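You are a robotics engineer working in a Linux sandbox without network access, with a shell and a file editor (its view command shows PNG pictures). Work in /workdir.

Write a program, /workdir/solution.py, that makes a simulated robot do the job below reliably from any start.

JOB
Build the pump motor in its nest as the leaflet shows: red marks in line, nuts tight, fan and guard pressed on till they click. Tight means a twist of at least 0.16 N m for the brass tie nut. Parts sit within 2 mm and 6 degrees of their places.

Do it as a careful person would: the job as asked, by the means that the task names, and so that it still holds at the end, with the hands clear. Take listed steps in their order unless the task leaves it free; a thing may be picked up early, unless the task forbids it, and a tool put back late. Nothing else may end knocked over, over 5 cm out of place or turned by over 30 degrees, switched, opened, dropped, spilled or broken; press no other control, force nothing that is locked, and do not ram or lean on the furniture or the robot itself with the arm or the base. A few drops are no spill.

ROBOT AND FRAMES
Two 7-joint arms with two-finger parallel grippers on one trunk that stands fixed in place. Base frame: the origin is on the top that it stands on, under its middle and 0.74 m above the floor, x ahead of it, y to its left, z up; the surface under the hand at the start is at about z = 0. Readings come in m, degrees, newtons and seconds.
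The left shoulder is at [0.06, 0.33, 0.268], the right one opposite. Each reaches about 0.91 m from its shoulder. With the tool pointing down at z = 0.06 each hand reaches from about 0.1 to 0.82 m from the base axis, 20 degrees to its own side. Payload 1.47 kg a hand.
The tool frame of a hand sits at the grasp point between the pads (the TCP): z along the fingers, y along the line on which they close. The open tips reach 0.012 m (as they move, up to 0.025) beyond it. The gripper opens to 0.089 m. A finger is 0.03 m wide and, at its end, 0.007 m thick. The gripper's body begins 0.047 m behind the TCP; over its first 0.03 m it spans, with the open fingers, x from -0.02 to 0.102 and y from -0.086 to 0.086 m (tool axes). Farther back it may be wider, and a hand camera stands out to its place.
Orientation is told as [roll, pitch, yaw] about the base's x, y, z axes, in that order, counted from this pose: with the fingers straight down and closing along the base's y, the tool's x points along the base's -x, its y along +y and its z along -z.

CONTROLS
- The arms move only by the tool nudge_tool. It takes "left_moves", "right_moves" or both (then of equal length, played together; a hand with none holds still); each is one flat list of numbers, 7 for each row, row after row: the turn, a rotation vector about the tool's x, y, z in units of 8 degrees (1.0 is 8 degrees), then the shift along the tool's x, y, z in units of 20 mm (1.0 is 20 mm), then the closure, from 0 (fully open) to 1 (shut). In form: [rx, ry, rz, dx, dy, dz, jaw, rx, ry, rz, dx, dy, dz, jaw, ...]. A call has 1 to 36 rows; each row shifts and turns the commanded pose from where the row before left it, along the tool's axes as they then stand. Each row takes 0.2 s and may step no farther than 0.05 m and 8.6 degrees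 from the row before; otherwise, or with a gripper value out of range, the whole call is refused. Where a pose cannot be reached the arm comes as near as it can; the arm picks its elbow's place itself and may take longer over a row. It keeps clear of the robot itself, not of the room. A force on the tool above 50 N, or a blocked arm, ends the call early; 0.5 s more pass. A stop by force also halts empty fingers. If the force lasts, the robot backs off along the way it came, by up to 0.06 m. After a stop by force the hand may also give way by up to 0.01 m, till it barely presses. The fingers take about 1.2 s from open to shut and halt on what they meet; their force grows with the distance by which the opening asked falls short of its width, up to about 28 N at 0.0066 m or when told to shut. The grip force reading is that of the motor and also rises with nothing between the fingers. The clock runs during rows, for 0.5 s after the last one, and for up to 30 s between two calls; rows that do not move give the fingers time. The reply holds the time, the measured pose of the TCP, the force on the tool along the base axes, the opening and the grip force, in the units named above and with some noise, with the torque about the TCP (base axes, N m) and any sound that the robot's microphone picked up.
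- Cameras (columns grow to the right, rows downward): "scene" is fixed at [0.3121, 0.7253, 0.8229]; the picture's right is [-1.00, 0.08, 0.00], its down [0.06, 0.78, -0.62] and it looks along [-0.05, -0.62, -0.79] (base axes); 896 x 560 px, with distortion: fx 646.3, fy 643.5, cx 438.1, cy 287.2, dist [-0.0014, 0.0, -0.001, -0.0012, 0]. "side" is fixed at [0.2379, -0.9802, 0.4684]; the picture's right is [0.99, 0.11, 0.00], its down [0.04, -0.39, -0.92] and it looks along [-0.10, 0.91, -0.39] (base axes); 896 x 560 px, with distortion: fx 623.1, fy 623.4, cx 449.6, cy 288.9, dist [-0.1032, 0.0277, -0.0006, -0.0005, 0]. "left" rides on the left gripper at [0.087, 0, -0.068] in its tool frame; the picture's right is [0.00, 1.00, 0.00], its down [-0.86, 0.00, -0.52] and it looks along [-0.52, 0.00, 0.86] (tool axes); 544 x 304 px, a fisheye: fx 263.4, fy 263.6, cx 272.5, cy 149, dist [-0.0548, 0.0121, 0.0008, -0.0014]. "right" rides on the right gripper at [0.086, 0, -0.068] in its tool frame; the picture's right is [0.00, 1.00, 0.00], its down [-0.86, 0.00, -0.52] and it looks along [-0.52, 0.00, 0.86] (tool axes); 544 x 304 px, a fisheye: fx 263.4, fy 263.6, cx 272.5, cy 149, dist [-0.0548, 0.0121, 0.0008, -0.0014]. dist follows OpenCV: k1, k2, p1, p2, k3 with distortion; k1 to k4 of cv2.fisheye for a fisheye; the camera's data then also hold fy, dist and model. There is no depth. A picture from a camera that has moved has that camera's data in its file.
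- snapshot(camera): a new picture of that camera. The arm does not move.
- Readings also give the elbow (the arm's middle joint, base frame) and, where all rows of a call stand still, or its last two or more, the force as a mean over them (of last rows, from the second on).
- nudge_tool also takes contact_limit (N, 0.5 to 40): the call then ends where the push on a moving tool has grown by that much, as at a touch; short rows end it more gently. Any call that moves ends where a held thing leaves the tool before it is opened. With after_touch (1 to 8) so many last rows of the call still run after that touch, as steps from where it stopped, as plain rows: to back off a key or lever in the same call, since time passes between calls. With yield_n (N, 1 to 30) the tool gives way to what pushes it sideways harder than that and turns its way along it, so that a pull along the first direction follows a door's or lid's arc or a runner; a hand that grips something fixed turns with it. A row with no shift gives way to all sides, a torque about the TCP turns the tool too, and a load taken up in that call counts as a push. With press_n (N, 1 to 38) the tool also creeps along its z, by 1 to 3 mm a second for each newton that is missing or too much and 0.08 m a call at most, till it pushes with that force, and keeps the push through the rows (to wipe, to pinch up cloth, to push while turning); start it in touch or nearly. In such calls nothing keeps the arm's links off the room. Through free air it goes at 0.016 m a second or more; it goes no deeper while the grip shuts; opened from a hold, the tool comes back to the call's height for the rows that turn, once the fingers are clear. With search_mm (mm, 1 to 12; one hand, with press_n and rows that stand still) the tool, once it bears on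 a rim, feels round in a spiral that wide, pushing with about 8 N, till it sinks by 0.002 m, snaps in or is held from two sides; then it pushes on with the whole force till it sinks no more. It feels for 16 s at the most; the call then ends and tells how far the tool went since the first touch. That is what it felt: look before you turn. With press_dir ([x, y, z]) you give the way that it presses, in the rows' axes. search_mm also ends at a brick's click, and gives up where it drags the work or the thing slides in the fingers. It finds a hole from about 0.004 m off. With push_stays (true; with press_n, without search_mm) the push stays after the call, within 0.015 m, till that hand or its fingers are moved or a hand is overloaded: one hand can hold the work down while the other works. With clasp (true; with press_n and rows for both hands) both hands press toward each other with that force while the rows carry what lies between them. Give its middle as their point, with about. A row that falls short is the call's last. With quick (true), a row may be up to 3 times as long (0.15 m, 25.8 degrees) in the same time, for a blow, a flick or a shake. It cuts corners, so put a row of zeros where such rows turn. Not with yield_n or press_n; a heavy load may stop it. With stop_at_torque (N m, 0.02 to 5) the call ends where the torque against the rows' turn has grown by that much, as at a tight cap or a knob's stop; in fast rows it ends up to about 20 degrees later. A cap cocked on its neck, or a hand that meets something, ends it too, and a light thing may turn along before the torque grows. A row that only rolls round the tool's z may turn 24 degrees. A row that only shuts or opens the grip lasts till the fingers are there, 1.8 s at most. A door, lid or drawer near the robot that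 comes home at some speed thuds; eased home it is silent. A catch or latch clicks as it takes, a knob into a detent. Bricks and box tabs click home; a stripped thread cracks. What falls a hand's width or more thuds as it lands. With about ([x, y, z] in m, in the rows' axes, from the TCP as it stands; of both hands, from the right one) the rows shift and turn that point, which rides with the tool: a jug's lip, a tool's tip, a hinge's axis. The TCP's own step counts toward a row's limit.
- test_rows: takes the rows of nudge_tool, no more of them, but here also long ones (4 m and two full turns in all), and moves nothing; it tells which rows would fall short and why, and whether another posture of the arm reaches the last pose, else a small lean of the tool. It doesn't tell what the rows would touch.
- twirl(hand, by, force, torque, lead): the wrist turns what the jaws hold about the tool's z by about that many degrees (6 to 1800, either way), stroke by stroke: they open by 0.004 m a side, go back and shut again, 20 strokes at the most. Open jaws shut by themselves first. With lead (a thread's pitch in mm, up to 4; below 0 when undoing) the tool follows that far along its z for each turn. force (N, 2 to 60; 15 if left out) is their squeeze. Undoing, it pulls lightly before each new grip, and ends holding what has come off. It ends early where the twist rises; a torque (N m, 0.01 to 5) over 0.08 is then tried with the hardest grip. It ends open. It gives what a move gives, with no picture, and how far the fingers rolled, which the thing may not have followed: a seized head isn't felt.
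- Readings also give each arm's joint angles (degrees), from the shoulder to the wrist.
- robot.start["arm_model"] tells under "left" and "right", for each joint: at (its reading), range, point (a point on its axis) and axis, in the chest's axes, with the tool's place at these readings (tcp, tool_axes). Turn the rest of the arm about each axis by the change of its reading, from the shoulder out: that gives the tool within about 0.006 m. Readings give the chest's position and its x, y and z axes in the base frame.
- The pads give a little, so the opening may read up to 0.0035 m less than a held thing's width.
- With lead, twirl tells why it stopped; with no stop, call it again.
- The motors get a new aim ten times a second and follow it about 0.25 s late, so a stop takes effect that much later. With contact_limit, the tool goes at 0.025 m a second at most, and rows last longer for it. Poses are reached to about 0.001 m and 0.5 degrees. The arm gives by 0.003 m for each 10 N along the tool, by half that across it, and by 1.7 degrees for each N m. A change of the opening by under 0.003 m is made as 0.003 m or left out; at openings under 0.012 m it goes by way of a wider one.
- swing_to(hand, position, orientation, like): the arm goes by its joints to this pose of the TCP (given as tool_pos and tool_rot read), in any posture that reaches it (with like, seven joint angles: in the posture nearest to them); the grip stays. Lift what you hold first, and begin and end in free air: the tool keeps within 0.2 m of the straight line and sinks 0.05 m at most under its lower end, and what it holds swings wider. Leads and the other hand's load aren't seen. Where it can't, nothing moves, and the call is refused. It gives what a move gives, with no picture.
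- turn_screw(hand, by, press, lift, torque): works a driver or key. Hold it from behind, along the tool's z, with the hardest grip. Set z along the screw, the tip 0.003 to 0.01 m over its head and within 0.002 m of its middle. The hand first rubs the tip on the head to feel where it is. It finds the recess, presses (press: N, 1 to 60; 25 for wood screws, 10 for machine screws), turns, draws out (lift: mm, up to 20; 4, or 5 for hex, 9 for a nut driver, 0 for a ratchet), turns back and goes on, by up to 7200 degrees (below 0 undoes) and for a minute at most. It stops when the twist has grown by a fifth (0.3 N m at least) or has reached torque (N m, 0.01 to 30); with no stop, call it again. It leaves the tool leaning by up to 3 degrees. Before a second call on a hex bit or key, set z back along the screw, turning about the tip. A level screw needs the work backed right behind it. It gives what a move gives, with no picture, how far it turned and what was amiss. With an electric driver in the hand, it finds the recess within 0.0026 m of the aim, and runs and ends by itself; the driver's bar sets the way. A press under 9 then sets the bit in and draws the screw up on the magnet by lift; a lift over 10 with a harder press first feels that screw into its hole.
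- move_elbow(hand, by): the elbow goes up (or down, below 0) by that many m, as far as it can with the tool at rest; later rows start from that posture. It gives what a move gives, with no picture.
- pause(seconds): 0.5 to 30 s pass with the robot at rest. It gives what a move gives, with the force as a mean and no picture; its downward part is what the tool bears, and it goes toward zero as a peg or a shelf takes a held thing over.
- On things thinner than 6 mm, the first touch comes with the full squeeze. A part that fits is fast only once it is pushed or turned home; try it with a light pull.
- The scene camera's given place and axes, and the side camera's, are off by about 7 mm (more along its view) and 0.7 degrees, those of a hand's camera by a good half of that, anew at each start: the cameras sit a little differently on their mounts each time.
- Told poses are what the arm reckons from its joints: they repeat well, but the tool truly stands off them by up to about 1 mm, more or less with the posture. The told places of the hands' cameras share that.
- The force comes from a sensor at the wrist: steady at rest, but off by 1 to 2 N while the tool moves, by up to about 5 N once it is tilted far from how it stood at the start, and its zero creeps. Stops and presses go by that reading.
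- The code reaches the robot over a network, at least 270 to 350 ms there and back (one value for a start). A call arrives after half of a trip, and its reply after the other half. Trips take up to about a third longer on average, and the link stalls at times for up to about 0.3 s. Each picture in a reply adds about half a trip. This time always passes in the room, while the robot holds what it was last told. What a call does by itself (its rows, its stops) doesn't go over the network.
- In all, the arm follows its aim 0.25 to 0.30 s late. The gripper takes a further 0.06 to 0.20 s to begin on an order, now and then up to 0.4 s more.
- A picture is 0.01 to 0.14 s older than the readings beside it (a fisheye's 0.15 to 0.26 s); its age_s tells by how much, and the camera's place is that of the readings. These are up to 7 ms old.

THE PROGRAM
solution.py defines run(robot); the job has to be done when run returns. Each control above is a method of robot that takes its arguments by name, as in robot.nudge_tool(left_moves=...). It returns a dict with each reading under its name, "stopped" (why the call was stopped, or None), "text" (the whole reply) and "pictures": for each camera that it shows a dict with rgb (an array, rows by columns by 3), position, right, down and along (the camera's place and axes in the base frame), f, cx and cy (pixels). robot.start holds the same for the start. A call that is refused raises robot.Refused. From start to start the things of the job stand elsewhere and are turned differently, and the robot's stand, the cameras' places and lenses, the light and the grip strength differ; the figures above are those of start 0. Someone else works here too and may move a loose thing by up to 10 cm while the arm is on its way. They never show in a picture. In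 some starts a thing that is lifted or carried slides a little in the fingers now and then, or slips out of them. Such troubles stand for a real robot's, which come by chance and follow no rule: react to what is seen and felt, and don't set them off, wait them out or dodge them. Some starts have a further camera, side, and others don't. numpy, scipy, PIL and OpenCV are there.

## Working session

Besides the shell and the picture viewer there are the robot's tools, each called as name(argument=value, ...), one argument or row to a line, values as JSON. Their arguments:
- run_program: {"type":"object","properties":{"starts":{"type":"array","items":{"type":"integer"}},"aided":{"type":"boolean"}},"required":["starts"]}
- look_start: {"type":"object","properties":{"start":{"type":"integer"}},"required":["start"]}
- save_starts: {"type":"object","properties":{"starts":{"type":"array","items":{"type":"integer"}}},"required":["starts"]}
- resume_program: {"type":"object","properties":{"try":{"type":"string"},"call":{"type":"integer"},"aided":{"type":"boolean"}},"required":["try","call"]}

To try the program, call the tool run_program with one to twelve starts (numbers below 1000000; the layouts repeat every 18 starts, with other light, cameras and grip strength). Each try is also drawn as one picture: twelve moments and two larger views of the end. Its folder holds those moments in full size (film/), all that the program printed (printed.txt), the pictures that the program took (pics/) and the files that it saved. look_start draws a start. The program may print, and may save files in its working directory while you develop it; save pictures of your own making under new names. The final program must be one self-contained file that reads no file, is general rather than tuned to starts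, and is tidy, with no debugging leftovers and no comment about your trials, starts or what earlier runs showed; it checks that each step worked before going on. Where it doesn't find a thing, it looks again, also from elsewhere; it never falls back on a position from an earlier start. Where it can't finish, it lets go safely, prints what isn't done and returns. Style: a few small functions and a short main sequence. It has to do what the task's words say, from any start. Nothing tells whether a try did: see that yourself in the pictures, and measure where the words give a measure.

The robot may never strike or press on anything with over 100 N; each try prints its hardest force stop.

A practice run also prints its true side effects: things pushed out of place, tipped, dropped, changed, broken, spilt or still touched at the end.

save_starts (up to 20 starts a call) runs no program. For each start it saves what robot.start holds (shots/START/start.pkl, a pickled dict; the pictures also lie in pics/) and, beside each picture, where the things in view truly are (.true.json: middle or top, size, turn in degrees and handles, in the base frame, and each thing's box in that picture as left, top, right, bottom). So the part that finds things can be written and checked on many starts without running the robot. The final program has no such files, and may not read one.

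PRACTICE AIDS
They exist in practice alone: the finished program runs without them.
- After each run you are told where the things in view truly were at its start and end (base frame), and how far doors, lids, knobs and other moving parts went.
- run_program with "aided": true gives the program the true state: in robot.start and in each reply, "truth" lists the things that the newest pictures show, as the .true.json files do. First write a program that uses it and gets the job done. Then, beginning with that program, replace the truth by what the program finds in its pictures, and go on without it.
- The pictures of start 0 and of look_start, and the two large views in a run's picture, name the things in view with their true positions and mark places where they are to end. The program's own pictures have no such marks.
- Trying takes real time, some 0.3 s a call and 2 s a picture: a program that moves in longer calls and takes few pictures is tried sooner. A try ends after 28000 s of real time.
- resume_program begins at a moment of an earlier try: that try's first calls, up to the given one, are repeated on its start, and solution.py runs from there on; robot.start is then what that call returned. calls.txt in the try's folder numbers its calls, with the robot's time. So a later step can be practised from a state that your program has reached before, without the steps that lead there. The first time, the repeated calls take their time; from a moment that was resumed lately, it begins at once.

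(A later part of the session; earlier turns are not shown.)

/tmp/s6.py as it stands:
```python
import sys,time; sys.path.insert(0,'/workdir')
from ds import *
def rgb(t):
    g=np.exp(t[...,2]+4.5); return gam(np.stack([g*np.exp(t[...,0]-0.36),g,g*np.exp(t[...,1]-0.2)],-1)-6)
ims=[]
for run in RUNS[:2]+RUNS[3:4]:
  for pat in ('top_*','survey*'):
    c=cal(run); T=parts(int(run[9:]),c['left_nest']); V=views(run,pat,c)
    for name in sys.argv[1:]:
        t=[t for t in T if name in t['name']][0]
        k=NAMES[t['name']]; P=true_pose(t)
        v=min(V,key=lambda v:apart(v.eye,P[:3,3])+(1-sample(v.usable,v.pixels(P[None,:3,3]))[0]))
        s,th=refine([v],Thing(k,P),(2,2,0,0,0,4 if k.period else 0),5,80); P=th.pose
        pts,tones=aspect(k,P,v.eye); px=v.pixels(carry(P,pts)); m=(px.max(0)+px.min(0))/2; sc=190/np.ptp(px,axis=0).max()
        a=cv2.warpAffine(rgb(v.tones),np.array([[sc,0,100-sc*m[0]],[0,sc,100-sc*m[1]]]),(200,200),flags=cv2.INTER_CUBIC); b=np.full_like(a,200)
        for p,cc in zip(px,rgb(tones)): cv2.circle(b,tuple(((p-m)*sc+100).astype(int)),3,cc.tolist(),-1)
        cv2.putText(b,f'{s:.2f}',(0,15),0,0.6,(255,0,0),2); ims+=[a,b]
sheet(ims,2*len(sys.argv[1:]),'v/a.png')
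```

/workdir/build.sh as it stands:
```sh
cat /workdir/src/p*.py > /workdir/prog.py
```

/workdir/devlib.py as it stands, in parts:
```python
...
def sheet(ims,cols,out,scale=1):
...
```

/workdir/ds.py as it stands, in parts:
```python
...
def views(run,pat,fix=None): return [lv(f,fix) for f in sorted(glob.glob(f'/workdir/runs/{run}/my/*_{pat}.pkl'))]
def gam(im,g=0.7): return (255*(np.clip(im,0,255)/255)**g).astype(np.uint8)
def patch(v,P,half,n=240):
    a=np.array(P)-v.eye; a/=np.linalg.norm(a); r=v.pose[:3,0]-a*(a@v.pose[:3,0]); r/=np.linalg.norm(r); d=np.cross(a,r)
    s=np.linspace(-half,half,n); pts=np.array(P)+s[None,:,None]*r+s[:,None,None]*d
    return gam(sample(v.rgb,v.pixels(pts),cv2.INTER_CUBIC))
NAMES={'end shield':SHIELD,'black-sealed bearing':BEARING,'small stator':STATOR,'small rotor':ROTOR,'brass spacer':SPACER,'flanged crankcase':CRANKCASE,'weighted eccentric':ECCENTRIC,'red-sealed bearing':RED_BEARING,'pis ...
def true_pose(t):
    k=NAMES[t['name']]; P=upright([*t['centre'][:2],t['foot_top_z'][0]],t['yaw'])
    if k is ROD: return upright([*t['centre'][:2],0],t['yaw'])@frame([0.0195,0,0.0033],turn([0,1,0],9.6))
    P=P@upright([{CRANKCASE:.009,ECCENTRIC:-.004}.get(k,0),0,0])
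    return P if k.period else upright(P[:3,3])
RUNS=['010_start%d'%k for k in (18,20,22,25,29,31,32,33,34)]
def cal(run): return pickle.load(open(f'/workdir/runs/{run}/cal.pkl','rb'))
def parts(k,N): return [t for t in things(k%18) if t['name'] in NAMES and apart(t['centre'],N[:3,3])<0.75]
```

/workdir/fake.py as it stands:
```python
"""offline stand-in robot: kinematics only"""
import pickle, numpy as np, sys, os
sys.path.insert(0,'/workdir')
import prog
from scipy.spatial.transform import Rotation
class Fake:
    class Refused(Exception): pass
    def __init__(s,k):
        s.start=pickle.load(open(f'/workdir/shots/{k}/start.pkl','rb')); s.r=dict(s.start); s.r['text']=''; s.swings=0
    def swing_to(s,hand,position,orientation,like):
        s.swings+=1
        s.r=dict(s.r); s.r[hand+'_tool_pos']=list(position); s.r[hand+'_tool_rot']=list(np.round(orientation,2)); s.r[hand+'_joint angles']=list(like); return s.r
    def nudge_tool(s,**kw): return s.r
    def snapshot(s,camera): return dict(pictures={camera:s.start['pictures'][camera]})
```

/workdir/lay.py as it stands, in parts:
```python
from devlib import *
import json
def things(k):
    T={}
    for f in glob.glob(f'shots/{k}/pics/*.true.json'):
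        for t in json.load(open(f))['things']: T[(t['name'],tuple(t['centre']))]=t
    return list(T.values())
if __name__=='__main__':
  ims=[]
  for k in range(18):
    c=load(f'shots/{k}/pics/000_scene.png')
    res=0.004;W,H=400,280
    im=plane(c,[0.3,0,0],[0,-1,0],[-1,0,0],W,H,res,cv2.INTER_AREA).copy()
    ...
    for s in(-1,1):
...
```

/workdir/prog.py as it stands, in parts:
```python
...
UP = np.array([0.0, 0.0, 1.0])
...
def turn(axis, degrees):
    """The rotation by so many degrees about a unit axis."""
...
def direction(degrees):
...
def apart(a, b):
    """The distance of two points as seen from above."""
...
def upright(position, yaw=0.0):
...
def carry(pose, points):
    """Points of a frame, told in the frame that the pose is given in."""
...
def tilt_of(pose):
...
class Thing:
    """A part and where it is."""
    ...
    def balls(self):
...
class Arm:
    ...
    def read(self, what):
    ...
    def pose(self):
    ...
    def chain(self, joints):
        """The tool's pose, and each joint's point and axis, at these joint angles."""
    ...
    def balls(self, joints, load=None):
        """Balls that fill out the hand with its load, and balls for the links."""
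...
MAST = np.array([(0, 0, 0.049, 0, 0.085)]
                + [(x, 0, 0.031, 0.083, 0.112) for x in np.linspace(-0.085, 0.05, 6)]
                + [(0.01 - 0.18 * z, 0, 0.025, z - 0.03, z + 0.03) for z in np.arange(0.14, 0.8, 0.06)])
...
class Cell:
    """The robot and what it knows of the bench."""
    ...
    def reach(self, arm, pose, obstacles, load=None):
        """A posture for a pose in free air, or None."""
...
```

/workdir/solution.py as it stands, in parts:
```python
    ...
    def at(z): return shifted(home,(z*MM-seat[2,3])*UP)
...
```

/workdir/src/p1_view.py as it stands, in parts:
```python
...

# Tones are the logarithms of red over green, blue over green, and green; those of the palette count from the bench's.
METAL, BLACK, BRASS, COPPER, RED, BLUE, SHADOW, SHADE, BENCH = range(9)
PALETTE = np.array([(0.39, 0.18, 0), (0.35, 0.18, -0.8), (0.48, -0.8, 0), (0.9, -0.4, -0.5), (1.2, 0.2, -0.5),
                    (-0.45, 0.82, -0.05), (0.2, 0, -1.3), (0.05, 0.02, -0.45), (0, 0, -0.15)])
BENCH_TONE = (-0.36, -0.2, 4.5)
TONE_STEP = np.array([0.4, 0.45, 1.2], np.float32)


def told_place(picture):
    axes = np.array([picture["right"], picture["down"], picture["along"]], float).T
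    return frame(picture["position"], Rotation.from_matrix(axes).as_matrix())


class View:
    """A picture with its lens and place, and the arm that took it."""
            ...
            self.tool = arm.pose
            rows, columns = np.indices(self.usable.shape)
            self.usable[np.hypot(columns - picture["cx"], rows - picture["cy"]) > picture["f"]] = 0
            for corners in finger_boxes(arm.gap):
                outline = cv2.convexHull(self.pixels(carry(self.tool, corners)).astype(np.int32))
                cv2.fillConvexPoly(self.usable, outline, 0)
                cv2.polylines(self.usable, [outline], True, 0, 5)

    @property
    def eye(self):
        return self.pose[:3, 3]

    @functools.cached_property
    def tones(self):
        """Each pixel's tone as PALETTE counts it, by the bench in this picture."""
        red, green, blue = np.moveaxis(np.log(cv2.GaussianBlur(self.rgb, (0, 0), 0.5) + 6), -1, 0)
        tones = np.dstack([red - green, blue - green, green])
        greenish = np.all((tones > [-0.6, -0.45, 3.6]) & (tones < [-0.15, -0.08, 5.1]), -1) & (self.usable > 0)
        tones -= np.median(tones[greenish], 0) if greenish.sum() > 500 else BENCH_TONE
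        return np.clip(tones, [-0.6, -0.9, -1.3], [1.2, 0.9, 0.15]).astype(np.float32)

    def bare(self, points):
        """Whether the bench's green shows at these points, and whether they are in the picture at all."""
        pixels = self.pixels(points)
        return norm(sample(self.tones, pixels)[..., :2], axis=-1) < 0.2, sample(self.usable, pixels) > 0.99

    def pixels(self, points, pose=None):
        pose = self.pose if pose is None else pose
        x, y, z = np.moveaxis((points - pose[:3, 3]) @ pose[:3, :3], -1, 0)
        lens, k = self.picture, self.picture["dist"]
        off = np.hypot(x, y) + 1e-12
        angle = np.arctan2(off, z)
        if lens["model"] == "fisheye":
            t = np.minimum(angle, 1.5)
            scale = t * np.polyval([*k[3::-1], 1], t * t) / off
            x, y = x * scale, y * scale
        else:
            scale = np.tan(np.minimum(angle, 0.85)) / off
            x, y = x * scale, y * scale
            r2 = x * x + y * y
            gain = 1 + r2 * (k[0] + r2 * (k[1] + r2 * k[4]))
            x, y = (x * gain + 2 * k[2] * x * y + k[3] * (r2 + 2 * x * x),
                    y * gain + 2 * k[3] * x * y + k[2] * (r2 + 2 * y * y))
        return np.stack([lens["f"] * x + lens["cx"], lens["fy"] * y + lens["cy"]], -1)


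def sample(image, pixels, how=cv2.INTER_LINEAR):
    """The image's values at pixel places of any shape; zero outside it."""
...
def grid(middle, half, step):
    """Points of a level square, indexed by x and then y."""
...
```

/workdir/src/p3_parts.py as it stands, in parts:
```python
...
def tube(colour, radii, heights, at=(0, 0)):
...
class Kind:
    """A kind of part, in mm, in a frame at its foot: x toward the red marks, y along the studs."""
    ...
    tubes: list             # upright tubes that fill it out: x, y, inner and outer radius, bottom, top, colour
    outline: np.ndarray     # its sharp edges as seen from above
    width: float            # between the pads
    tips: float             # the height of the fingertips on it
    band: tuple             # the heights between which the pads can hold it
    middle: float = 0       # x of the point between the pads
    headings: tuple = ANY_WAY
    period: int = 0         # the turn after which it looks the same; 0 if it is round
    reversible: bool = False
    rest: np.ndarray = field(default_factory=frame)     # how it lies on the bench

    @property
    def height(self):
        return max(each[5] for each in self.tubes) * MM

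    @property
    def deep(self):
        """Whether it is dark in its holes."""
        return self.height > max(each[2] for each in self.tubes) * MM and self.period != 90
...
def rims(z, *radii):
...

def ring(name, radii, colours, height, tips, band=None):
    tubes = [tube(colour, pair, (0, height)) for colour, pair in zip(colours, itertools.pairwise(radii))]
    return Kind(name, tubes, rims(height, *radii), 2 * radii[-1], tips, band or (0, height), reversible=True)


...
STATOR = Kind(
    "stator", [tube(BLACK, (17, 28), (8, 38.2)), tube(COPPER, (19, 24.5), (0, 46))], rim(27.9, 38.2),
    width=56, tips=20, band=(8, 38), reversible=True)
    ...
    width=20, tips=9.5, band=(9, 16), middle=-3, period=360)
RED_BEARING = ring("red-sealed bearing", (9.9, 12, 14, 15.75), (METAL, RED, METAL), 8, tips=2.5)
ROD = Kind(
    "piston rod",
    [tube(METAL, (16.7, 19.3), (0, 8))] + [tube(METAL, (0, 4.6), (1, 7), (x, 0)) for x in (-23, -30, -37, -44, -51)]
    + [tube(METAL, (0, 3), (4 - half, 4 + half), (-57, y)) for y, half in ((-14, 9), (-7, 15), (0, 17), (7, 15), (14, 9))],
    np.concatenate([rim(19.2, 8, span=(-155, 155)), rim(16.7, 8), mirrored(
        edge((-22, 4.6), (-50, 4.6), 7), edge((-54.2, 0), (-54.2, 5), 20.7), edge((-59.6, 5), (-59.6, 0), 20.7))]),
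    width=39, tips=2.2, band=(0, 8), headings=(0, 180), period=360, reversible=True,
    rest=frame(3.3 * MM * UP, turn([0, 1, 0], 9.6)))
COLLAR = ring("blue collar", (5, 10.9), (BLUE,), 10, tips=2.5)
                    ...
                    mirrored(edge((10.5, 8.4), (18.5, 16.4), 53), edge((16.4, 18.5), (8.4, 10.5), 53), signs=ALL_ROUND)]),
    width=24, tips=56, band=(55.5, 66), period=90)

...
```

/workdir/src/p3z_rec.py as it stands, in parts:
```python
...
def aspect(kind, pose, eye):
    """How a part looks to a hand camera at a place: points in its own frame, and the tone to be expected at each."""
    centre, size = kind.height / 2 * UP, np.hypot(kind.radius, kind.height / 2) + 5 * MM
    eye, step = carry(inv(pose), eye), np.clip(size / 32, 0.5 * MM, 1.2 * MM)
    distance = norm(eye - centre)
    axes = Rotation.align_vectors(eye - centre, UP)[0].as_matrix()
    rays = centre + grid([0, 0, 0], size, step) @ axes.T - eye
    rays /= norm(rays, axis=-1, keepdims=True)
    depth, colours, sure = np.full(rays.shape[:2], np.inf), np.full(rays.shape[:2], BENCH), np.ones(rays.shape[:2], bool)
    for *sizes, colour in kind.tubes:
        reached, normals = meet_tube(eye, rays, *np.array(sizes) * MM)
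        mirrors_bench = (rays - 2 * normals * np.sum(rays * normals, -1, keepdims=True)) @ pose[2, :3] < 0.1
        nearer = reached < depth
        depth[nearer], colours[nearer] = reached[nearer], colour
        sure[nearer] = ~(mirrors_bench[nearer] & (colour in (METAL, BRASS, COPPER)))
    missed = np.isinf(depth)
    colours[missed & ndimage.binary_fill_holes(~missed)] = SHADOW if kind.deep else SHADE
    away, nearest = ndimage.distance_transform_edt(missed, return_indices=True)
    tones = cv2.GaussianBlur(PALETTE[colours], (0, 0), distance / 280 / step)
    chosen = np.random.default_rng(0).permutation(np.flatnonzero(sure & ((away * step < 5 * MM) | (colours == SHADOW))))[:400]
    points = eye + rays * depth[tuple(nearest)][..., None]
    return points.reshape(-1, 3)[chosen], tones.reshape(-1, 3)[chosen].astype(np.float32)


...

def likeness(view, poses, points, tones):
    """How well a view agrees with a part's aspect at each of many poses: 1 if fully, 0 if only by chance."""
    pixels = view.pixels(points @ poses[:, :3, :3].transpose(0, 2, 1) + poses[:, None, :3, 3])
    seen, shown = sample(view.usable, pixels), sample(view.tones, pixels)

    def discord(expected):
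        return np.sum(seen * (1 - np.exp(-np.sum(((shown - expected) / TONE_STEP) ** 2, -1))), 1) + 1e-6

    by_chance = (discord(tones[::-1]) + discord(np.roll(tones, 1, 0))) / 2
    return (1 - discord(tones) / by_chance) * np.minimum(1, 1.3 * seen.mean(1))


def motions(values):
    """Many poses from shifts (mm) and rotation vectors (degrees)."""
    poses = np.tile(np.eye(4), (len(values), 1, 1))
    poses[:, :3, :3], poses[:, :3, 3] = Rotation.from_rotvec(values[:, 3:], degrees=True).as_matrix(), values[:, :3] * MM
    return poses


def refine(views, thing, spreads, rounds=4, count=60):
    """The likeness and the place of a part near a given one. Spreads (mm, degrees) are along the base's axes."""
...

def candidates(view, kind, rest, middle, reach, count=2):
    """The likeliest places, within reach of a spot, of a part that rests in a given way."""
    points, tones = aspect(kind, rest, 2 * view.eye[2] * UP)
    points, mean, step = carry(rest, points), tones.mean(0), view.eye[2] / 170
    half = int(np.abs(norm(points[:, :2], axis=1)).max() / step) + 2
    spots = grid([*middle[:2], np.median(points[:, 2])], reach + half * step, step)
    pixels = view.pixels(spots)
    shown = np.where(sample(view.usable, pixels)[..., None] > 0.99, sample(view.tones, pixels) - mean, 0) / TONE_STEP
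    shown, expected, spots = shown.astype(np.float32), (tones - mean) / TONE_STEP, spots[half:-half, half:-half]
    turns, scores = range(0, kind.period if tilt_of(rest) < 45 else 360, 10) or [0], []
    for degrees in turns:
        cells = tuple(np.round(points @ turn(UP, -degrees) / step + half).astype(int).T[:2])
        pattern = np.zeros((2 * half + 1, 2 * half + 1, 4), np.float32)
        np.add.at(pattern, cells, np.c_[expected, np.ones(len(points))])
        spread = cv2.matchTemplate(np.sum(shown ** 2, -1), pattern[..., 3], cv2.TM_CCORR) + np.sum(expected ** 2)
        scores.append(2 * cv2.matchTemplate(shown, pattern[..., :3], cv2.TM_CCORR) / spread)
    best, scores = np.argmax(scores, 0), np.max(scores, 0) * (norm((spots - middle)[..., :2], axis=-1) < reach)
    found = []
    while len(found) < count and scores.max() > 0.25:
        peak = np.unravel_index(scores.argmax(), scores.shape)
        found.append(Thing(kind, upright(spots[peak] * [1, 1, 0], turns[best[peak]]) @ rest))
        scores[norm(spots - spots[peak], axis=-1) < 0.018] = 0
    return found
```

View /workdir/v/a.png

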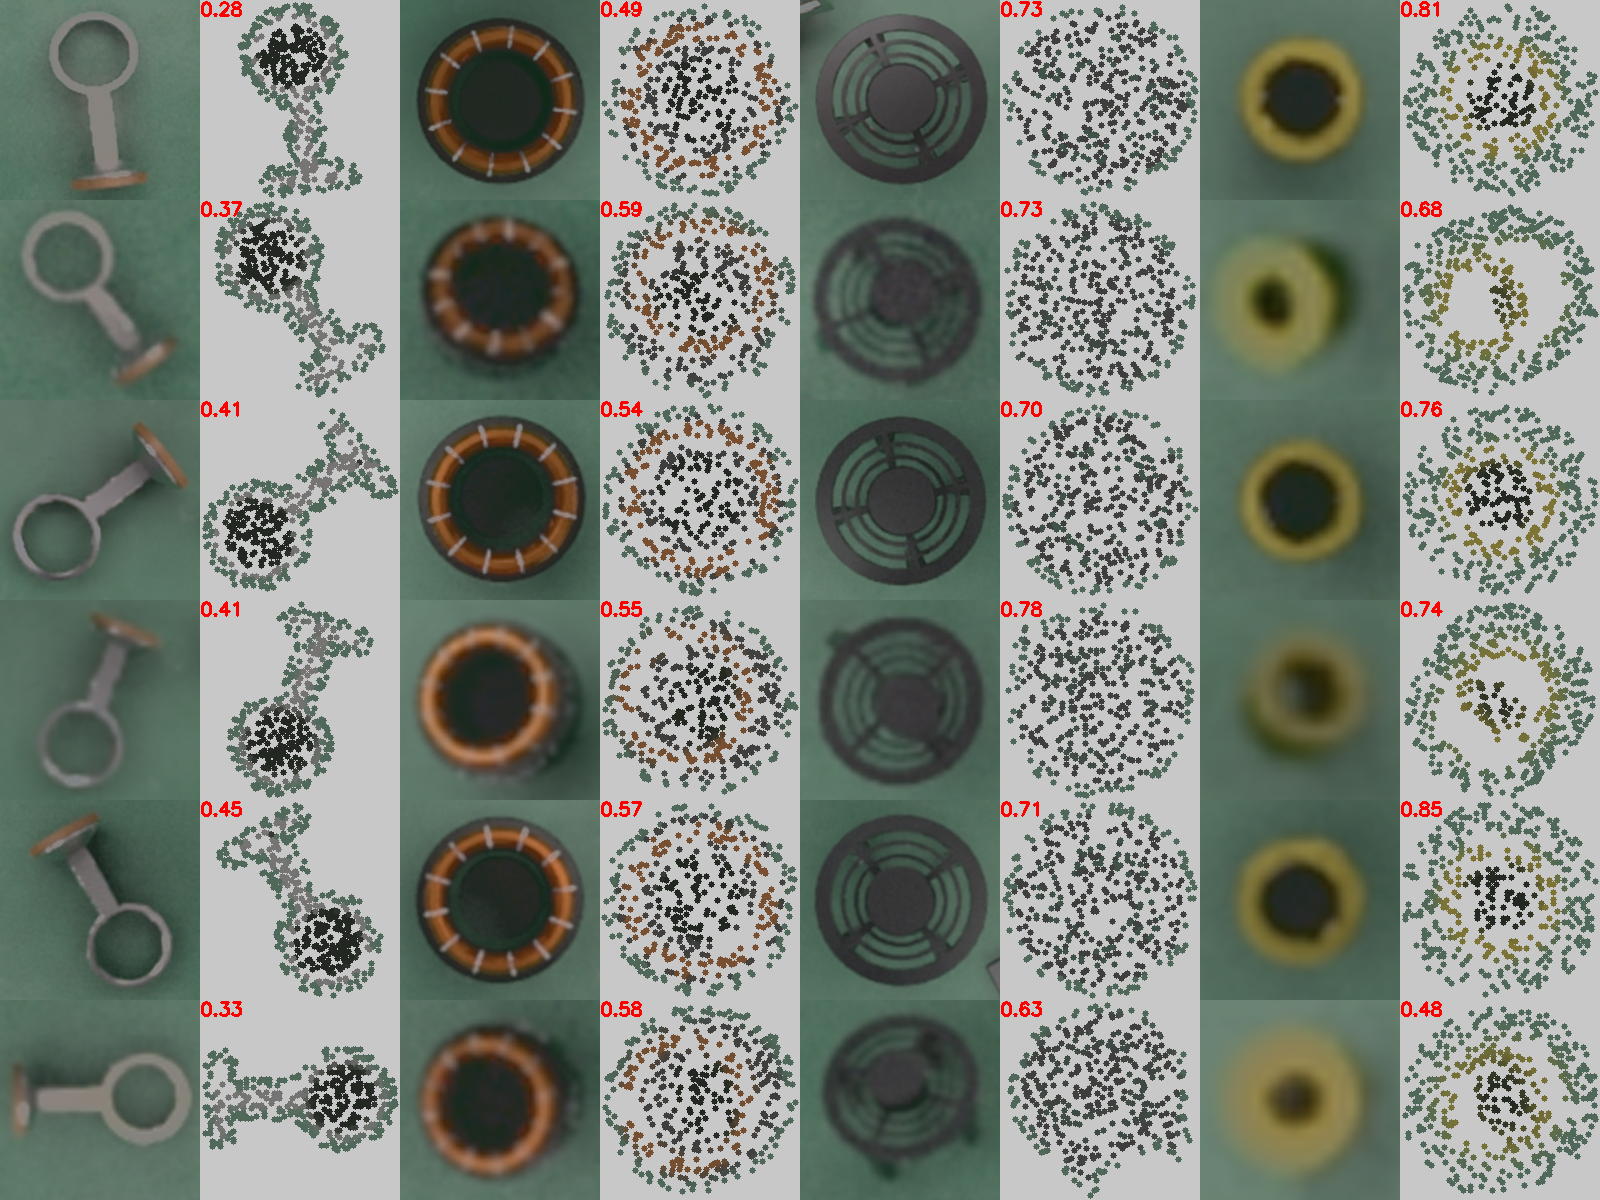

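```bash
cd /workdir; python - <<'E'
s=open('src/p1_view.py').read()
old=s[s.index('    @functools.cached_property\n    def tones'):s.index('    def pixels')]
new='''    @functools.cached_property
    def tones(self):
        """The picture's tones, balanced by the bench in it."""
        rgb = cv2.GaussianBlur(self.rgb, (0, 0), 0.5)
        greenish = (norm(tone(rgb)[..., :2], axis=-1) < 0.55) & (rgb[..., 1] > 35) & (self.usable > 0)
        return tone(rgb * (PALETTE[BENCH] * 1.12 / np.median(rgb[greenish], 0) if greenish.sum() > 500 else 1))

    def bare(self, points):
        """Whether the bench's green shows at these points, and whether they are in the picture at all."""
        pixels = self.pixels(points)
        return norm(sample(self.tones, pixels)[..., :2], axis=-1) < 0.5, sample(self.usable, pixels) > 0.99

'''
s=s.replace(old,new)
old=s[s.index('# Tones are the log'):s.index('def told_place')]
s=s.replace(old,'''METAL, BLACK, BRASS, COPPER, RED, BLUE, SHADOW, SHADE, BENCH = range(9)
PALETTE = np.array([(92, 89, 87), (34, 34, 34), (100, 86, 27), (95, 50, 25), (125, 42, 45),
                    (28, 79, 153), (14, 19, 14), (37, 53, 43), (50, 75, 60)], np.float32)


def tone(rgb):
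    """Redness, blueness and brightness, counted from the bench's in steps that tell parts apart."""
    red, green, blue = np.moveaxis(np.log((rgb + 6) / (PALETTE[BENCH] + 6)), -1, 0)
    tones = np.stack([(red - green) / 0.4, (blue - green) / 0.45, green / 1.2], -1)
    return np.clip(tones, [-1.5, -2, -1], [2.7, 2, 0.2]).astype(np.float32)


''')
open('src/p1_view.py','w').write(s)
s=open('src/p3z_rec.py').read()
s=s.replace("SHADOW if kind.deep else SHADE","kind.hole").replace("tones = cv2.GaussianBlur(PALETTE[colours], (0, 0), distance / 280 / step)","tones = tone(cv2.GaussianBlur(PALETTE[colours], (0, 0), distance / 260 / step))")
s=s.replace("(colours == SHADOW)","(colours != BENCH)").replace("[chosen].astype(np.float32)","[chosen]").replace("((shown - expected) / TONE_STEP) ** 2","(shown - expected) ** 2").replace(" - mean, 0) / TONE_STEP"," - mean, 0)").replace("shown, expected, spots = shown.astype(np.float32), (tones - mean) / TONE_STEP,","expected, spots = tones - mean,")
s=s.replace("(colour in (METAL, BRASS, COPPER))","(colour in (METAL, BRASS))")
open('src/p3z_rec.py','w').write(s)
s=open('src/p3_parts.py').read()
s=s[:s.index("    @property\n    def deep")]+s[s.index("    @property\n    def radius"):]
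s=s.replace("    reversible: bool = False\n","    reversible: bool = False\n    hole: int = SHADOW      # the colour that shows through it\n")
s=s.replace('''    return Kind(name, tubes, rims(height, *radii), 2 * radii[-1], tips, band or (0, height), reversible=True)''','''    return Kind(name, tubes, rims(height, *radii), 2 * radii[-1], tips, (0, height), reversible=True, hole=hole)''').replace("tips, band=None):","tips, hole=SHADOW):")
s=s.replace("8, tips=2.5)\nROD","8, tips=2.5, hole=SHADE)\nROD").replace("period=360, reversible=True,\n","period=360, reversible=True, hole=SHADE,\n").replace("band=(55.5, 66), period=90)","band=(55.5, 66), period=90, hole=SHADE)")
s=s.replace("[tube(METAL, (0, 3), (4 - half","[tube(COPPER, (0, 2.7), (4 - half").replace("tube(COPPER, (19, 24.5)","tube(COPPER, (19.5, 24.5)")
open('src/p3_parts.py','w').write(s)
E
sed -i 's/g=np.exp(t\[...,2\]+4.5); return.*/g=np.exp(t[...,2]*1.2); return gam(np.stack([g*np.exp(t[...,0]*.4),g,g*np.exp(t[...,1]*.45)],-1)*(PALETTE[BENCH]+6)-6)/' /tmp/s6.py
sh build.sh; export OMP_NUM_THREADS=1 OPENBLAS_NUM_THREADS=1; python /tmp/s5.py 'survey*' 2>&1 | cut -c1-250;  python /tmp/s5.py 'top_*' 2>&1 | cut -c1-250
```

```text
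[16, 19, 18, 19, 20, 20, 19, 21, 21]
end shie 79/71cra/64 77/69cra/58 76/63cra/54 76/67cra/52 80/71cra/65 77/68cra/56 84/65cra/61 77/70cra/63 73/61cra/58
black-se 86/62rot/52,93/51rot/52 85/60rot/60,93/56rot/60 90/61rot/59,87/66rot/59 89/64rot/61,81/69rot/61 93/58rot/60,76/65rot/60 94/63rot/62,95/50rot/62 94/48rot/64,59/29rot/64 78/64rot/67,92/59rot/67 93/57rot/62,95/49rot/62
stator   59/0/24     56/0/22     56/0/19     59/0/19     58/0/25     53/0/28     54/0/33     67/0/26     60/0/27    
rotor    89/53ecc/68 54/33fan/67 84/47ecc/60 82/42fan/81 88/50bla/55 89/47bla/64 85/51ecc/49 85/47ecc/65 81/49ecc/61
brass sp 73/51nut/40 73/52nut/40 76/51nut/36 67/54nut/40 64/55nut/36 76/43nut/40 78/46nut/39 76/50nut/39 65/63nut/34
crankcas 0/0/67      64/57shi/56 73/59shi/59 73/63shi/60 74/65shi/70 74/66shi/58 71/64shi/60 67/57shi/59 70/68shi/59
eccentri 79/50rot/51 88/18red/52 0/0/52      0/20sta/50  53/0/56     88/59rot/50 89/42fan/49 75/42rot/49 53/47nut/53
red-seal 85/63rot/34 86/47ecc/23 84/59rot/31 90/61rot/29 90/65rot/25 33/0/34     89/61rot/33 90/58rot/26 57/64rot/24
piston r 67/51shi/42 75/0/43     0/19red/50  71/10red/42 66/22red/40 69/0/39     71/24fan/42 73/0/38     85/11blu/40
blue col 83/0/19     86/0/21     78/0/19     77/0/21     83/0/20     83/0/22     87/20nut/21 80/0/21     87/0/19    
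brass ti 88/0/30,91/43spa/30 91/47spa/32,91/0/32 90/32shi/33,85/0/33 86/0/33,91/43spa/33 86/0/30,93/0/30 92/45spa/31,91/0/31 92/40spa/30,87/0/30 90/0/32,92/61spa/32 47/39spa/30,87/0/30
fan      85/0/58     80/49shi/50 86/0/58     87/54shi/52 84/44shi/55 90/50shi/66 77/49shi/51 78/49shi/49 87/56shi/52
guard    75/35ecc/24 77/33ecc/22 42/43rot/35 64/0/22     65/0/21     81/48ecc/21 62/0/27     58/28ecc/38 70/33ecc/24
[28, 26, 28, 26, 29, 27, 29, 27, 27]
end shie 67/66cra/67 68/60cra/52 71/62cra/57 61/57cra/60 75/65cra/77 79/66cra/62 56/49cra/61 57/48cra/66 62/58cra/60
black-se 92/44rot/47,93/32ecc/47 91/43rot/55,89/41rot/55 88/54rot/43,89/46rot/43 92/48rot/61,92/43rot/61 89/41rot/55,93/43rot/55 91/46rot/57,90/44rot/57 87/36rot/57,75/34fan/57 92/40rot/51,87/42rot/51 92/40rot/63,92/38rot/63
stator   50/0/0      53/0/18     50/17cra/0  53/0/19     49/0/13     54/0/24     48/0/22     52/0/22     38/12nut/21
rotor    87/49ecc/62 52/36fan/53 86/43ecc/71 76/39fan/58 78/49ecc/40 89/55ecc/66 88/36fan/53 83/41ecc/42 61/50ecc/55
brass sp 82/48nut/51 80/45nut/48 85/49nut/49 86/55nut/52 86/51nut/50 86/56nut/54 86/47nut/53 81/49nut/50 61/57nut/49
crankcas 0/0/67      65/47shi/51 64/48shi/54 70/57shi/59 68/61shi/64 71/51shi/61 71/53shi/63 54/34shi/57 69/62shi/64
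eccentri 75/34rot/48 84/46rot/49 46/16bla/49 20/13nut/52 55/18fan/53 86/45rot/48 84/45rot/50 71/30rot/40 44/43nut/48
red-seal 90/38rot/21 88/35rot/20 85/45rot/26 91/38rot/35 88/36ecc/22 84/35ecc/26 91/36rot/30 88/34rot/22 87/43rot/22
piston r 57/29fan/41 62/0/35     23/16red/41 62/0/36     58/24fan/35 66/28fan/41 66/20bla/37 59/27nut/49 65/0/46    
blue col 84/0/30     86/0/0      81/0/35     77/0/33     86/0/33     81/0/34     89/28spa/31 84/14nut/33 83/0/32    
brass ti 63/37spa/42,89/30spa/42 90/53spa/42,93/51spa/42 89/51spa/42,85/33spa/42 87/30spa/41,90/44spa/41 90/50spa/48,88/38spa/48 87/29spa/48,91/38spa/48 89/39spa/43,89/39spa/43 89/30spa/47,91/51spa/47 43/44ecc/45,90/30spa/45
fan      72/35rot/55 75/35shi/48 80/52shi/48 77/37shi/49 76/37ecc/50 76/51shi/48 78/35rot/46 79/35rot/48 80/49bla/52
guard    76/40ecc/24 73/38ecc/19 70/42ecc/27 74/43ecc/31 74/38ecc/29 78/44ecc/31 63/30ecc/23 68/41ecc/26 66/46ecc/36
```

```bash
cd /workdir; cat > /tmp/s7.py <<'E'
import sys,time; sys.path.insert(0,'/workdir')
from ds import *
def rgb(t):
    g=np.exp(t[...,2]*1.2); return gam(np.stack([g*np.exp(t[...,0]*.4),g,g*np.exp(t[...,1]*.45)],-1)*(PALETTE[BENCH]+6)-6)
ims=[]
for run,name in ((22,'eccentric'),(25,'eccentric'),(29,'eccentric'),(34,'eccentric'),(22,'rod'),(20,'rotor'),(33,'crank')):
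    run=f'010_start{run}'; c=cal(run); T=parts(int(run[9:]),c['left_nest']); t=[t for t in T if name in t['name']][0]; P=np.array(t['centre'])
    print(run,name,t['centre'],t['tilt'],t['foot_top_z'],t['yaw'])
    V=views(run,'top_*',c)+views(run,'survey*',c); V=[v for v in V if sample(v.usable,v.pixels(P[None]))[0]>0.99]
    V.sort(key=lambda v:norm(v.eye-P)+apart(v.eye,P))
    for v in V[:6]: ims.append(patch(v,P,0.055,230))
    ims+=[np.zeros((230,230,3),np.uint8)]*(6-len(V[:6]))
    v=V[0]; print('  tones round',np.round([sample(v.tones,v.pixels((P*[1,1,0]+0.004*UP+0.033*direction(d))[None]))[0] for d in range(0,360,60)],1).tolist())
sheet(ims,6,'v/a.png')
E
python /tmp/s7.py
```

```text
010_start22 eccentric [0.189, 0.026, 0.015] 27 [-0.005, 0.034] -120.0
  tones round [[0.10000000149011612, 0.0, -0.10000000149011612], [1.2000000476837158, 0.4000000059604645, -0.20000000298023224], [2.200000047683716, -0.4000000059604645, 0.10000000149011612], [0.20000000298023224, 0.10000000149011612, 0.10000000149011612], [0.10000000149011612, 0.0, 0.20000000298023224], [0.0, -0.0, 0.10000000149011612]]
010_start25 eccentric [0.289, -0.222, 0.015] 36 [-0.009, 0.038] 155.0
  tones round [[0.10000000149011612, 0.0, -0.20000000298023224], [2.299999952316284, -0.6000000238418579, -0.10000000149011612], [2.0, -0.10000000149011612, -0.800000011920929], [0.10000000149011612, 0.10000000149011612, -0.10000000149011612], [0.0, 0.0, 0.10000000149011612], [-0.0, 0.0, 0.0]]
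010_start29 eccentric [0.293, -0.215, 0.009] 7 [-0.002, 0.021] -123.0
  tones round [[-0.0, 0.0, 0.0], [0.0, 0.0, 0.0], [1.0, 0.5, -0.30000001192092896], [1.100000023841858, 0.5, -0.30000001192092896], [1.100000023841858, 0.5, -0.30000001192092896], [0.20000000298023224, 0.10000000149011612, -0.0]]
010_start34 eccentric [0.44, -0.187, 0.018] 40 [-0.005, 0.04] -46.0
  tones round [[-0.10000000149011612, -0.10000000149011612, -0.0], [-0.10000000149011612, -0.10000000149011612, -0.0], [-0.10000000149011612, -0.0, -0.10000000149011612], [-0.0, 0.0, -0.0], [0.10000000149011612, 0.0, 0.10000000149011612], [0.0, -0.0, 0.10000000149011612]]
010_start22 rod [0.265, -0.302, 0.011] 8 [-0.012, 0.034] 10.0
  tones round [[0.10000000149011612, 0.0, -0.5], [0.8999999761581421, 0.5, -0.5], [0.8999999761581421, 0.5, -0.4000000059604645], [1.0, 0.5, -0.4000000059604645], [0.8999999761581421, 0.4000000059604645, -0.4000000059604645], [0.8999999761581421, 0.5, -0.4000000059604645]]
010_start20 rotor [0.448, 0.21, 0.057] 0 [0.004, 0.109] -178.0
  tones round [[-0.0, -0.0, 0.0], [1.0, 0.4000000059604645, 0.20000000298023224], [1.0, 0.5, -0.20000000298023224], [0.10000000149011612, 0.0, 0.10000000149011612], [0.0, -0.0, -0.0], [-0.0, -0.0, -0.10000000149011612]]
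010_start33 crank [0.204, -0.556, 0.023] 0 [0.0, 0.045] -103.0
  tones round [[0.699999988079071, 0.5, -1.0], [-0.0, 0.10000000149011612, -0.5], [0.20000000298023224, 0.0, -0.20000000298023224], [1.0, 0.4000000059604645, -0.4000000059604645], [1.0, 0.4000000059604645, -0.20000000298023224], [1.0, 0.4000000059604645, -0.0]]
```

View /workdir/v/a.png

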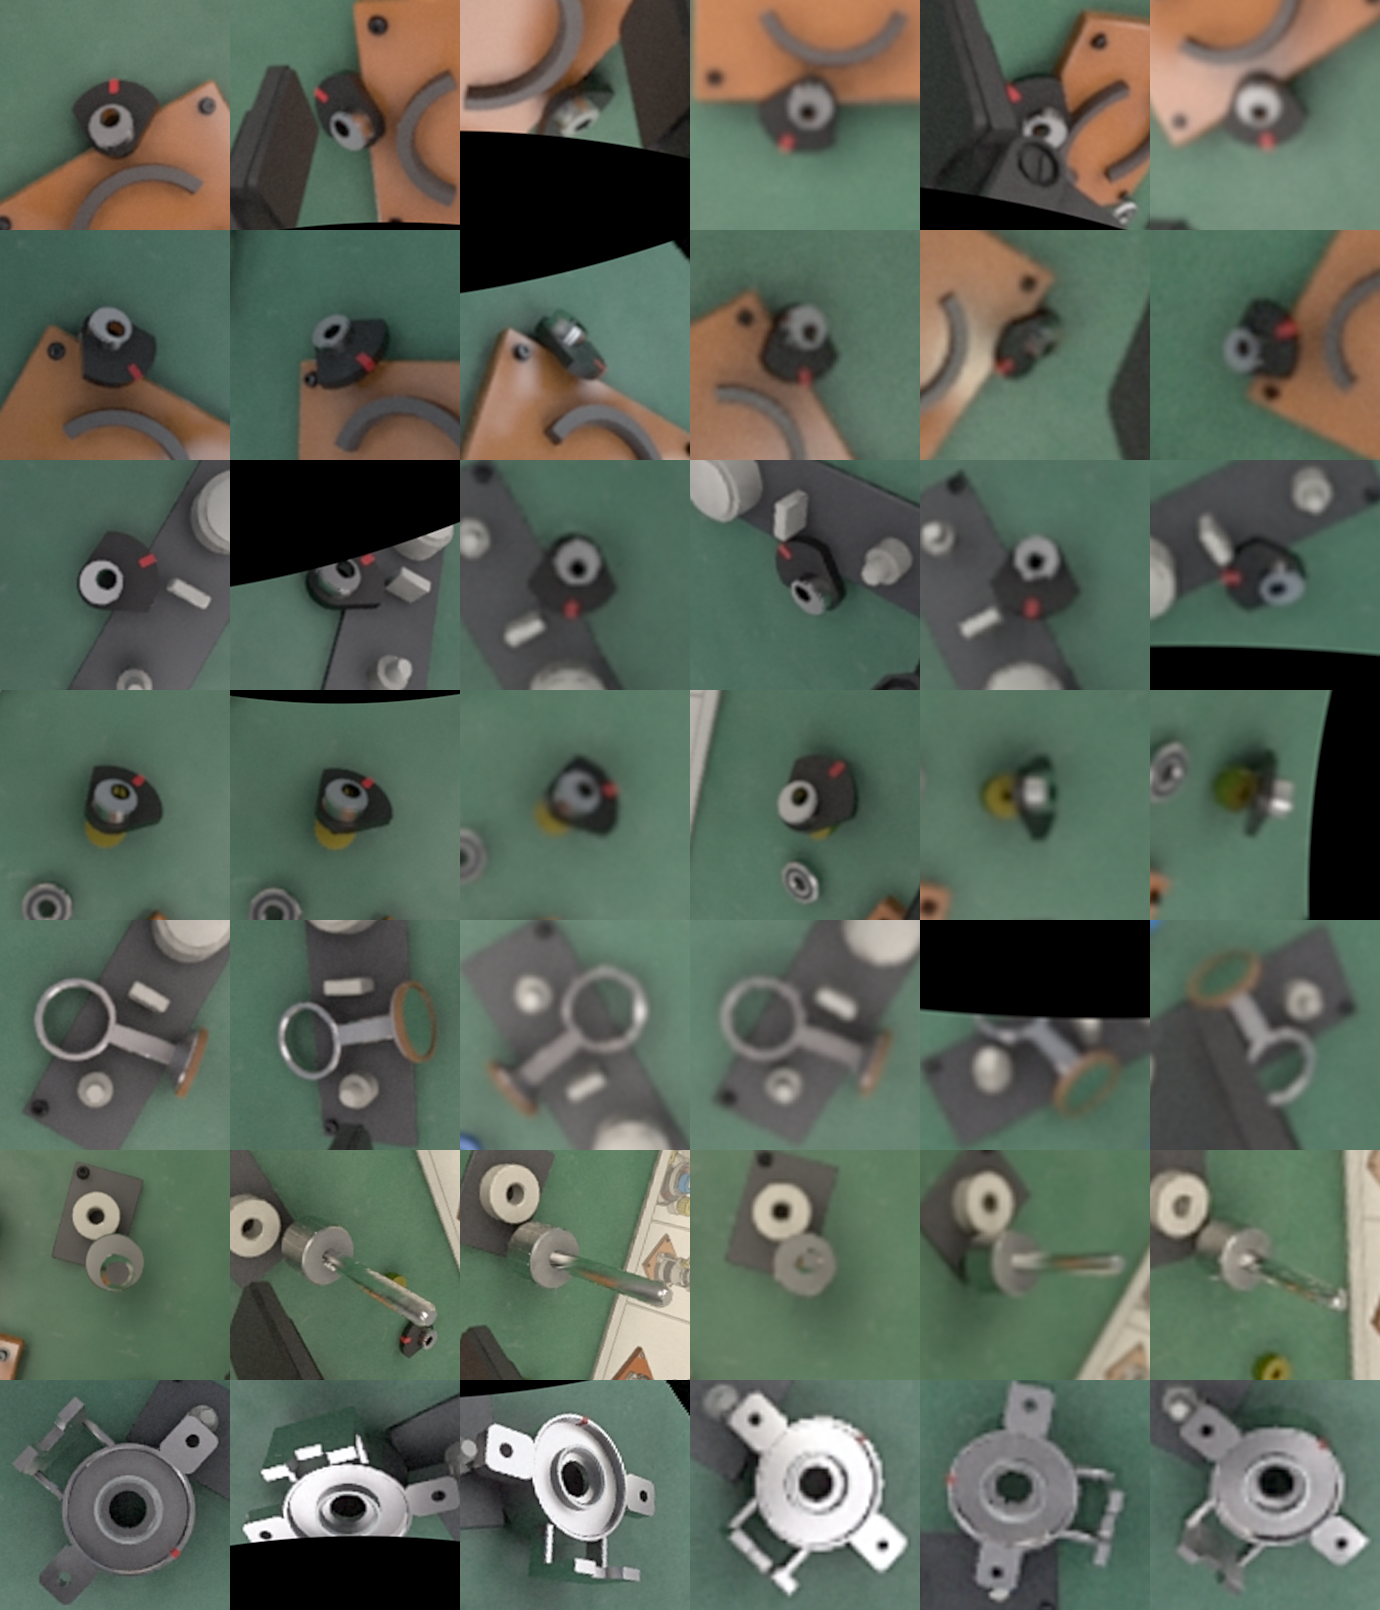

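```bash
cd /workdir; python - <<'E'
s=open('src/p1_view.py').read()
s=s.replace('''    def bare(self''','''    @functools.cached_property
    def cleared(self):
        """The tones with the nest and the dark fixture plates taken for bench."""
        return cleared(self.tones)

    def hide(self, balls):
        """Leaves out what lies behind these balls."""
        for (*middle, radius), distance in zip(balls, norm(balls[:, :3] - self.eye, axis=1)):
            if (middle - self.eye) @ self.pose[:3, 2] > 0.2 * distance:
                pixel = self.pixels(np.array(middle)).astype(int)
                cv2.circle(self.usable, pixel, int(self.picture["f"] * np.arcsin(min(radius / distance, 0.9))), 0, -1)

    def bare(self''')
s=s.replace('''def told_place''','''def cleared(tones):
    plate = np.clip(2 - norm((tones - [0.97, 0.45, -0.5]) / [0.4, 0.4, 0.3], axis=-1), 0, 1)
    nest = np.clip(2 - norm((tones - [2.1, -0.45, 0]) / [0.6, 0.35, 0.6], axis=-1), 0, 1)
    return (tones * (1 - 0.85 * np.maximum(plate, nest)[..., None])).astype(np.float32)


def told_place''')
open('src/p1_view.py','w').write(s)
s=open('src/p3z_rec.py').read()
s=s.replace('''    return points.reshape(-1, 3)[chosen], tones.reshape(-1, 3)[chosen]''','''    return points.reshape(-1, 3)[chosen], tones.reshape(-1, 3)[chosen], (colours >= SHADE).ravel()[chosen]''')
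a=s.index('def likeness'); b=s.index('def motions')
s=s[:a]+'''def likeness(view, poses, points, tones, ground):
    """How well a view agrees with a part's aspect at each of many poses: 1 if fully, 0 if only by chance."""
    pixels = view.pixels(points @ poses[:, :3, :3].transpose(0, 2, 1) + poses[:, None, :3, 3])
    seen, plain, clear = (sample(image, pixels) for image in (view.usable, view.tones, view.cleared))

    def discord(roll):
        misses = np.where(np.roll(ground, roll)[:, None], clear, plain) - np.roll(tones, roll, 0)
        return np.sum(seen * (1 - np.exp(-np.einsum("pnc,pnc->pn", misses, misses))), 1) + 1e-6

    return (1 - 2 * discord(0) / (discord(1) + discord(2))) * np.minimum(1, 1.3 * seen.mean(1))


'''+s[b:]
a=s.index('def candidates')
s=s[:a]+'''def correlate(shown, points, tones, half):
    """How well tones at level points (in cells) go with a map of tones, at each shift."""
    shown, pattern = shown - tones.mean(0), np.zeros((2 * half + 1, 2 * half + 1, 4), np.float32)
    tones = tones - tones.mean(0)
    np.add.at(pattern, tuple(np.round(points + half).astype(int).T[:2]), np.c_[tones, np.ones(len(tones))])
    spread = cv2.matchTemplate(np.sum(shown ** 2, -1), pattern[..., 3], cv2.TM_CCORR) + np.sum(tones ** 2)
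    return 2 * cv2.matchTemplate(shown, pattern[..., :3], cv2.TM_CCORR) / spread


def candidates(view, kind, rest, middle, reach):
    """The likeliest places, within reach of a spot, of a part that rests in a given way."""
    points, tones, _ = aspect(kind, rest, 2 * view.eye[2] * UP)
    points, step = carry(rest, points), view.eye[2] / 170
    half = int(norm(points[:, :2], axis=1).max() / step) + 2
    spots = grid([*middle[:2], np.median(points[:, 2])], reach + half * step, step)
    pixels, spots = view.pixels(spots), spots[half:-half, half:-half]
    turns, found = range(0, kind.period if tilt_of(rest) < 45 else 360, 12) or [0], []
    for image, expected in ((view.tones, tones), (view.cleared, cleared(tones))):
        shown = sample(image * view.usable[..., None], pixels)
        scores = [correlate(shown, points @ turn(UP, -degrees) / step, expected, half) for degrees in turns]
        best, scores = np.argmax(scores, 0), np.max(scores, 0) * (norm((spots - middle)[..., :2], axis=-1) < reach)
        for _ in range(2):
            peak = np.unravel_index(scores.argmax(), scores.shape)
            found.append((scores[peak], Thing(kind, upright(spots[peak] * [1, 1, 0], turns[best[peak]]) @ rest)))
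            scores[norm(spots - spots[peak], axis=-1) < 0.018] = 0
    return [each for each in found if each[0] > 0.3]


def best_views(views, thing, count):
    """The views that show a part best."""
    def worth(view):
        seen = sample(view.usable, view.pixels(thing.balls[:, :3])).mean()
        return (seen > 0.5) * seen ** 2 * (view.eye[2] / norm(view.eye - thing.position)) ** 4 / view.eye[2]

    return [view for view in sorted(views, key=worth, reverse=True)[:count] if worth(view) > 0]


def recognise(views, kind, searches):
    """Places of a kind of part with their likeness, best first. A search is a view, a spot and a reach."""
    proposed = sorted((each for view, *where in searches for each in candidates(view, kind, kind.rest, *where)),
                      key=lambda each: -each[0])
    tried, found = [], []
    for _, thing in proposed:
        showing = best_views(views, thing, 3)
        if showing and len(tried) < 8 and all(np.abs(thing.pose - each.pose)[:2] @ [0.02, 0, 0, 1] @ [1, 1] > 0.012 for each in tried):
            tried.append(thing)
            found.append(refine(showing, thing, (2, 2, 0, 0, 0, 6 * bool(kind.period)), 3, 40))
    return sorted(found, key=lambda each: -each[0])
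'''
open('src/p3z_rec.py','w').write(s)
E
sh build.sh; cat > /tmp/s5.py <<'E'
import sys,time; sys.path.insert(0,'/workdir')
from ds import *
from fake import Fake
from multiprocessing import Pool
KINDS=list(NAMES.values())
def blinds(cell,v,L):
    d=pickle.load(open(v.file,'rb'))['read']; out=[]
    for arm in cell.arms:
        _,p,_=arm.chain(np.array(d[arm.name+'_joint angles']))
        for a,b,r in ((p[1]*[1,1,0],p[1],0.05),(p[1],p[3],0.06),(p[3],p[5],0.055)):
            out+=[(*x,r) for x in np.linspace(a,b,12)]
    out+=[(x,y,(a+b)/2,r) for x,y,r,a,b in MAST]
    out+=[(*carry(L,[-0.0965*(1-t),y,0.265*t]),0.02) for t in np.linspace(0.06,0.94,12) for y in np.linspace(-0.195,0.195,16)]
    return np.array(out)
def load(run,pat):
    c=cal(run); k=int(run[9:]); V=views(run,pat,c); cell=Cell(Fake(k%18))
    L=[t for t in things(k%18) if 'motor leaflet' in t['name']][0]; L=upright([*L['centre'][:2],0],L['yaw']+90)
    for v in V: v.hide(blinds(cell,v,L))
    return V,parts(k,c['left_nest'])
def one(run):
    V,T=load(run,sys.argv[1]); t0=time.time(); out=[]; R={}
    for k in KINDS: out+=[(int(s*100),th) for s,th in recognise(V,k,[(v,v.eye,v.eye[2]*0.55) for v in V])]
    Ps=[true_pose(u) for u in T]
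    for t,P in zip(T,Ps):
        k=NAMES[t['name']]
        mine=max([s for s,th in out if th.kind is k and apart(th.position,P[:3,3])<0.013],default=0)
        oth=max([(s,th.kind.name.split()[-1 if 'rass' in th.kind.name or 'end' in th.kind.name else 0][:3]) for s,th in out if th.kind is not k and apart(th.position,P[:3,3])<0.015],default=(0,''))
        false=max([s for s,th in out if th.kind is k and min(apart(th.position,Q[:3,3]) for Q in Ps)>0.015],default=0)
        R.setdefault(k.name,[]).append(f'{mine}/{oth[0]}{oth[1]}/{false}')
    return R,round(time.time()-t0)
if __name__=='__main__':
  res=Pool(2).map(one,RUNS); print([r[1] for r in res])
  for k in KINDS: print(k.name[:8].ljust(8),' '.join(','.join(r.get(k.name,['-'])).ljust(11) for r,_ in res))
E
export OMP_NUM_THREADS=1 OPENBLAS_NUM_THREADS=1; python /tmp/s5.py 'survey*' 2>&1 | cut -c1-250
```

```text
[29, 31, 31, 30, 31, 31, 29, 31, 31]
end shie 74/57cra/51 52/51cra/41 56/43cra/46 69/48cra/51 76/63cra/48 67/56rot/43 75/56cra/40 68/60cra/32 52/36cra/41
black-se 74/26rot/44,86/0/44 74/31ecc/32,81/25rot/32 76/28rot/50,79/22red/50 70/31ecc/54,67/38rot/54 77/28rot/43,68/32rot/43 80/22rot/61,68/19rot/61 80/0/32,50/27red/32 61/29rot/41,81/32rot/41 58/27ecc/63,66/32rot/63
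stator   49/0/0      50/0/1      48/0/0      47/0/0      46/0/0      44/0/0      40/0/0      54/0/0      45/0/0     
rotor    76/24ecc/46 60/18fan/43 77/17ecc/54 0/16ecc/49  71/21ecc/47 85/15ecc/48 71/15red/46 79/18red/48 66/27ecc/45
brass sp 69/51nut/0  68/45nut/14 67/44nut/0  55/52nut/0  41/0/9      45/30nut/3  56/35nut/14 70/45nut/14 62/58nut/0 
crankcas 0/0/67      54/38shi/33 69/59shi/32 72/54shi/40 73/54shi/45 69/49shi/44 65/41shi/37 68/51shi/36 61/55shi/33
eccentri 71/24fan/11 82/15red/45 0/0/34      20/0/0      63/0/24     64/36fan/9  68/31rot/14 61/0/16     35/26spa/33
red-seal 71/42ecc/28 86/40ecc/24 78/45ecc/26 76/44ecc/27 80/41ecc/22 40/0/25     74/43ecc/23 82/39ecc/30 49/43fan/36
piston r 45/0/22     60/0/25     40/0/28     54/0/17     45/11red/24 61/0/26     54/0/30     53/0/32     45/0/21    
blue col 73/0/0      80/0/0      68/0/0      42/0/0      69/0/0      77/0/0      59/0/0      50/0/0      44/0/0     
brass ti 76/0/0,74/44spa/0 90/49spa/5,89/0/5 78/41spa/0,79/0/0 77/53spa/0,74/41spa/0 46/0/0,80/44spa/0 88/51spa/0,84/0/0 69/43spa/0,69/0/0 89/0/0,68/44spa/0 21/26spa/0,66/0/0
fan      81/0/61     81/0/58     53/0/65     70/0/64     75/0/60     77/40shi/64 68/24cra/61 75/30cra/60 68/0/68    
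guard    48/0/7      50/0/20     30/0/8      48/0/9      36/0/10     54/15ecc/18 36/0/5      32/0/10     41/0/8     
```

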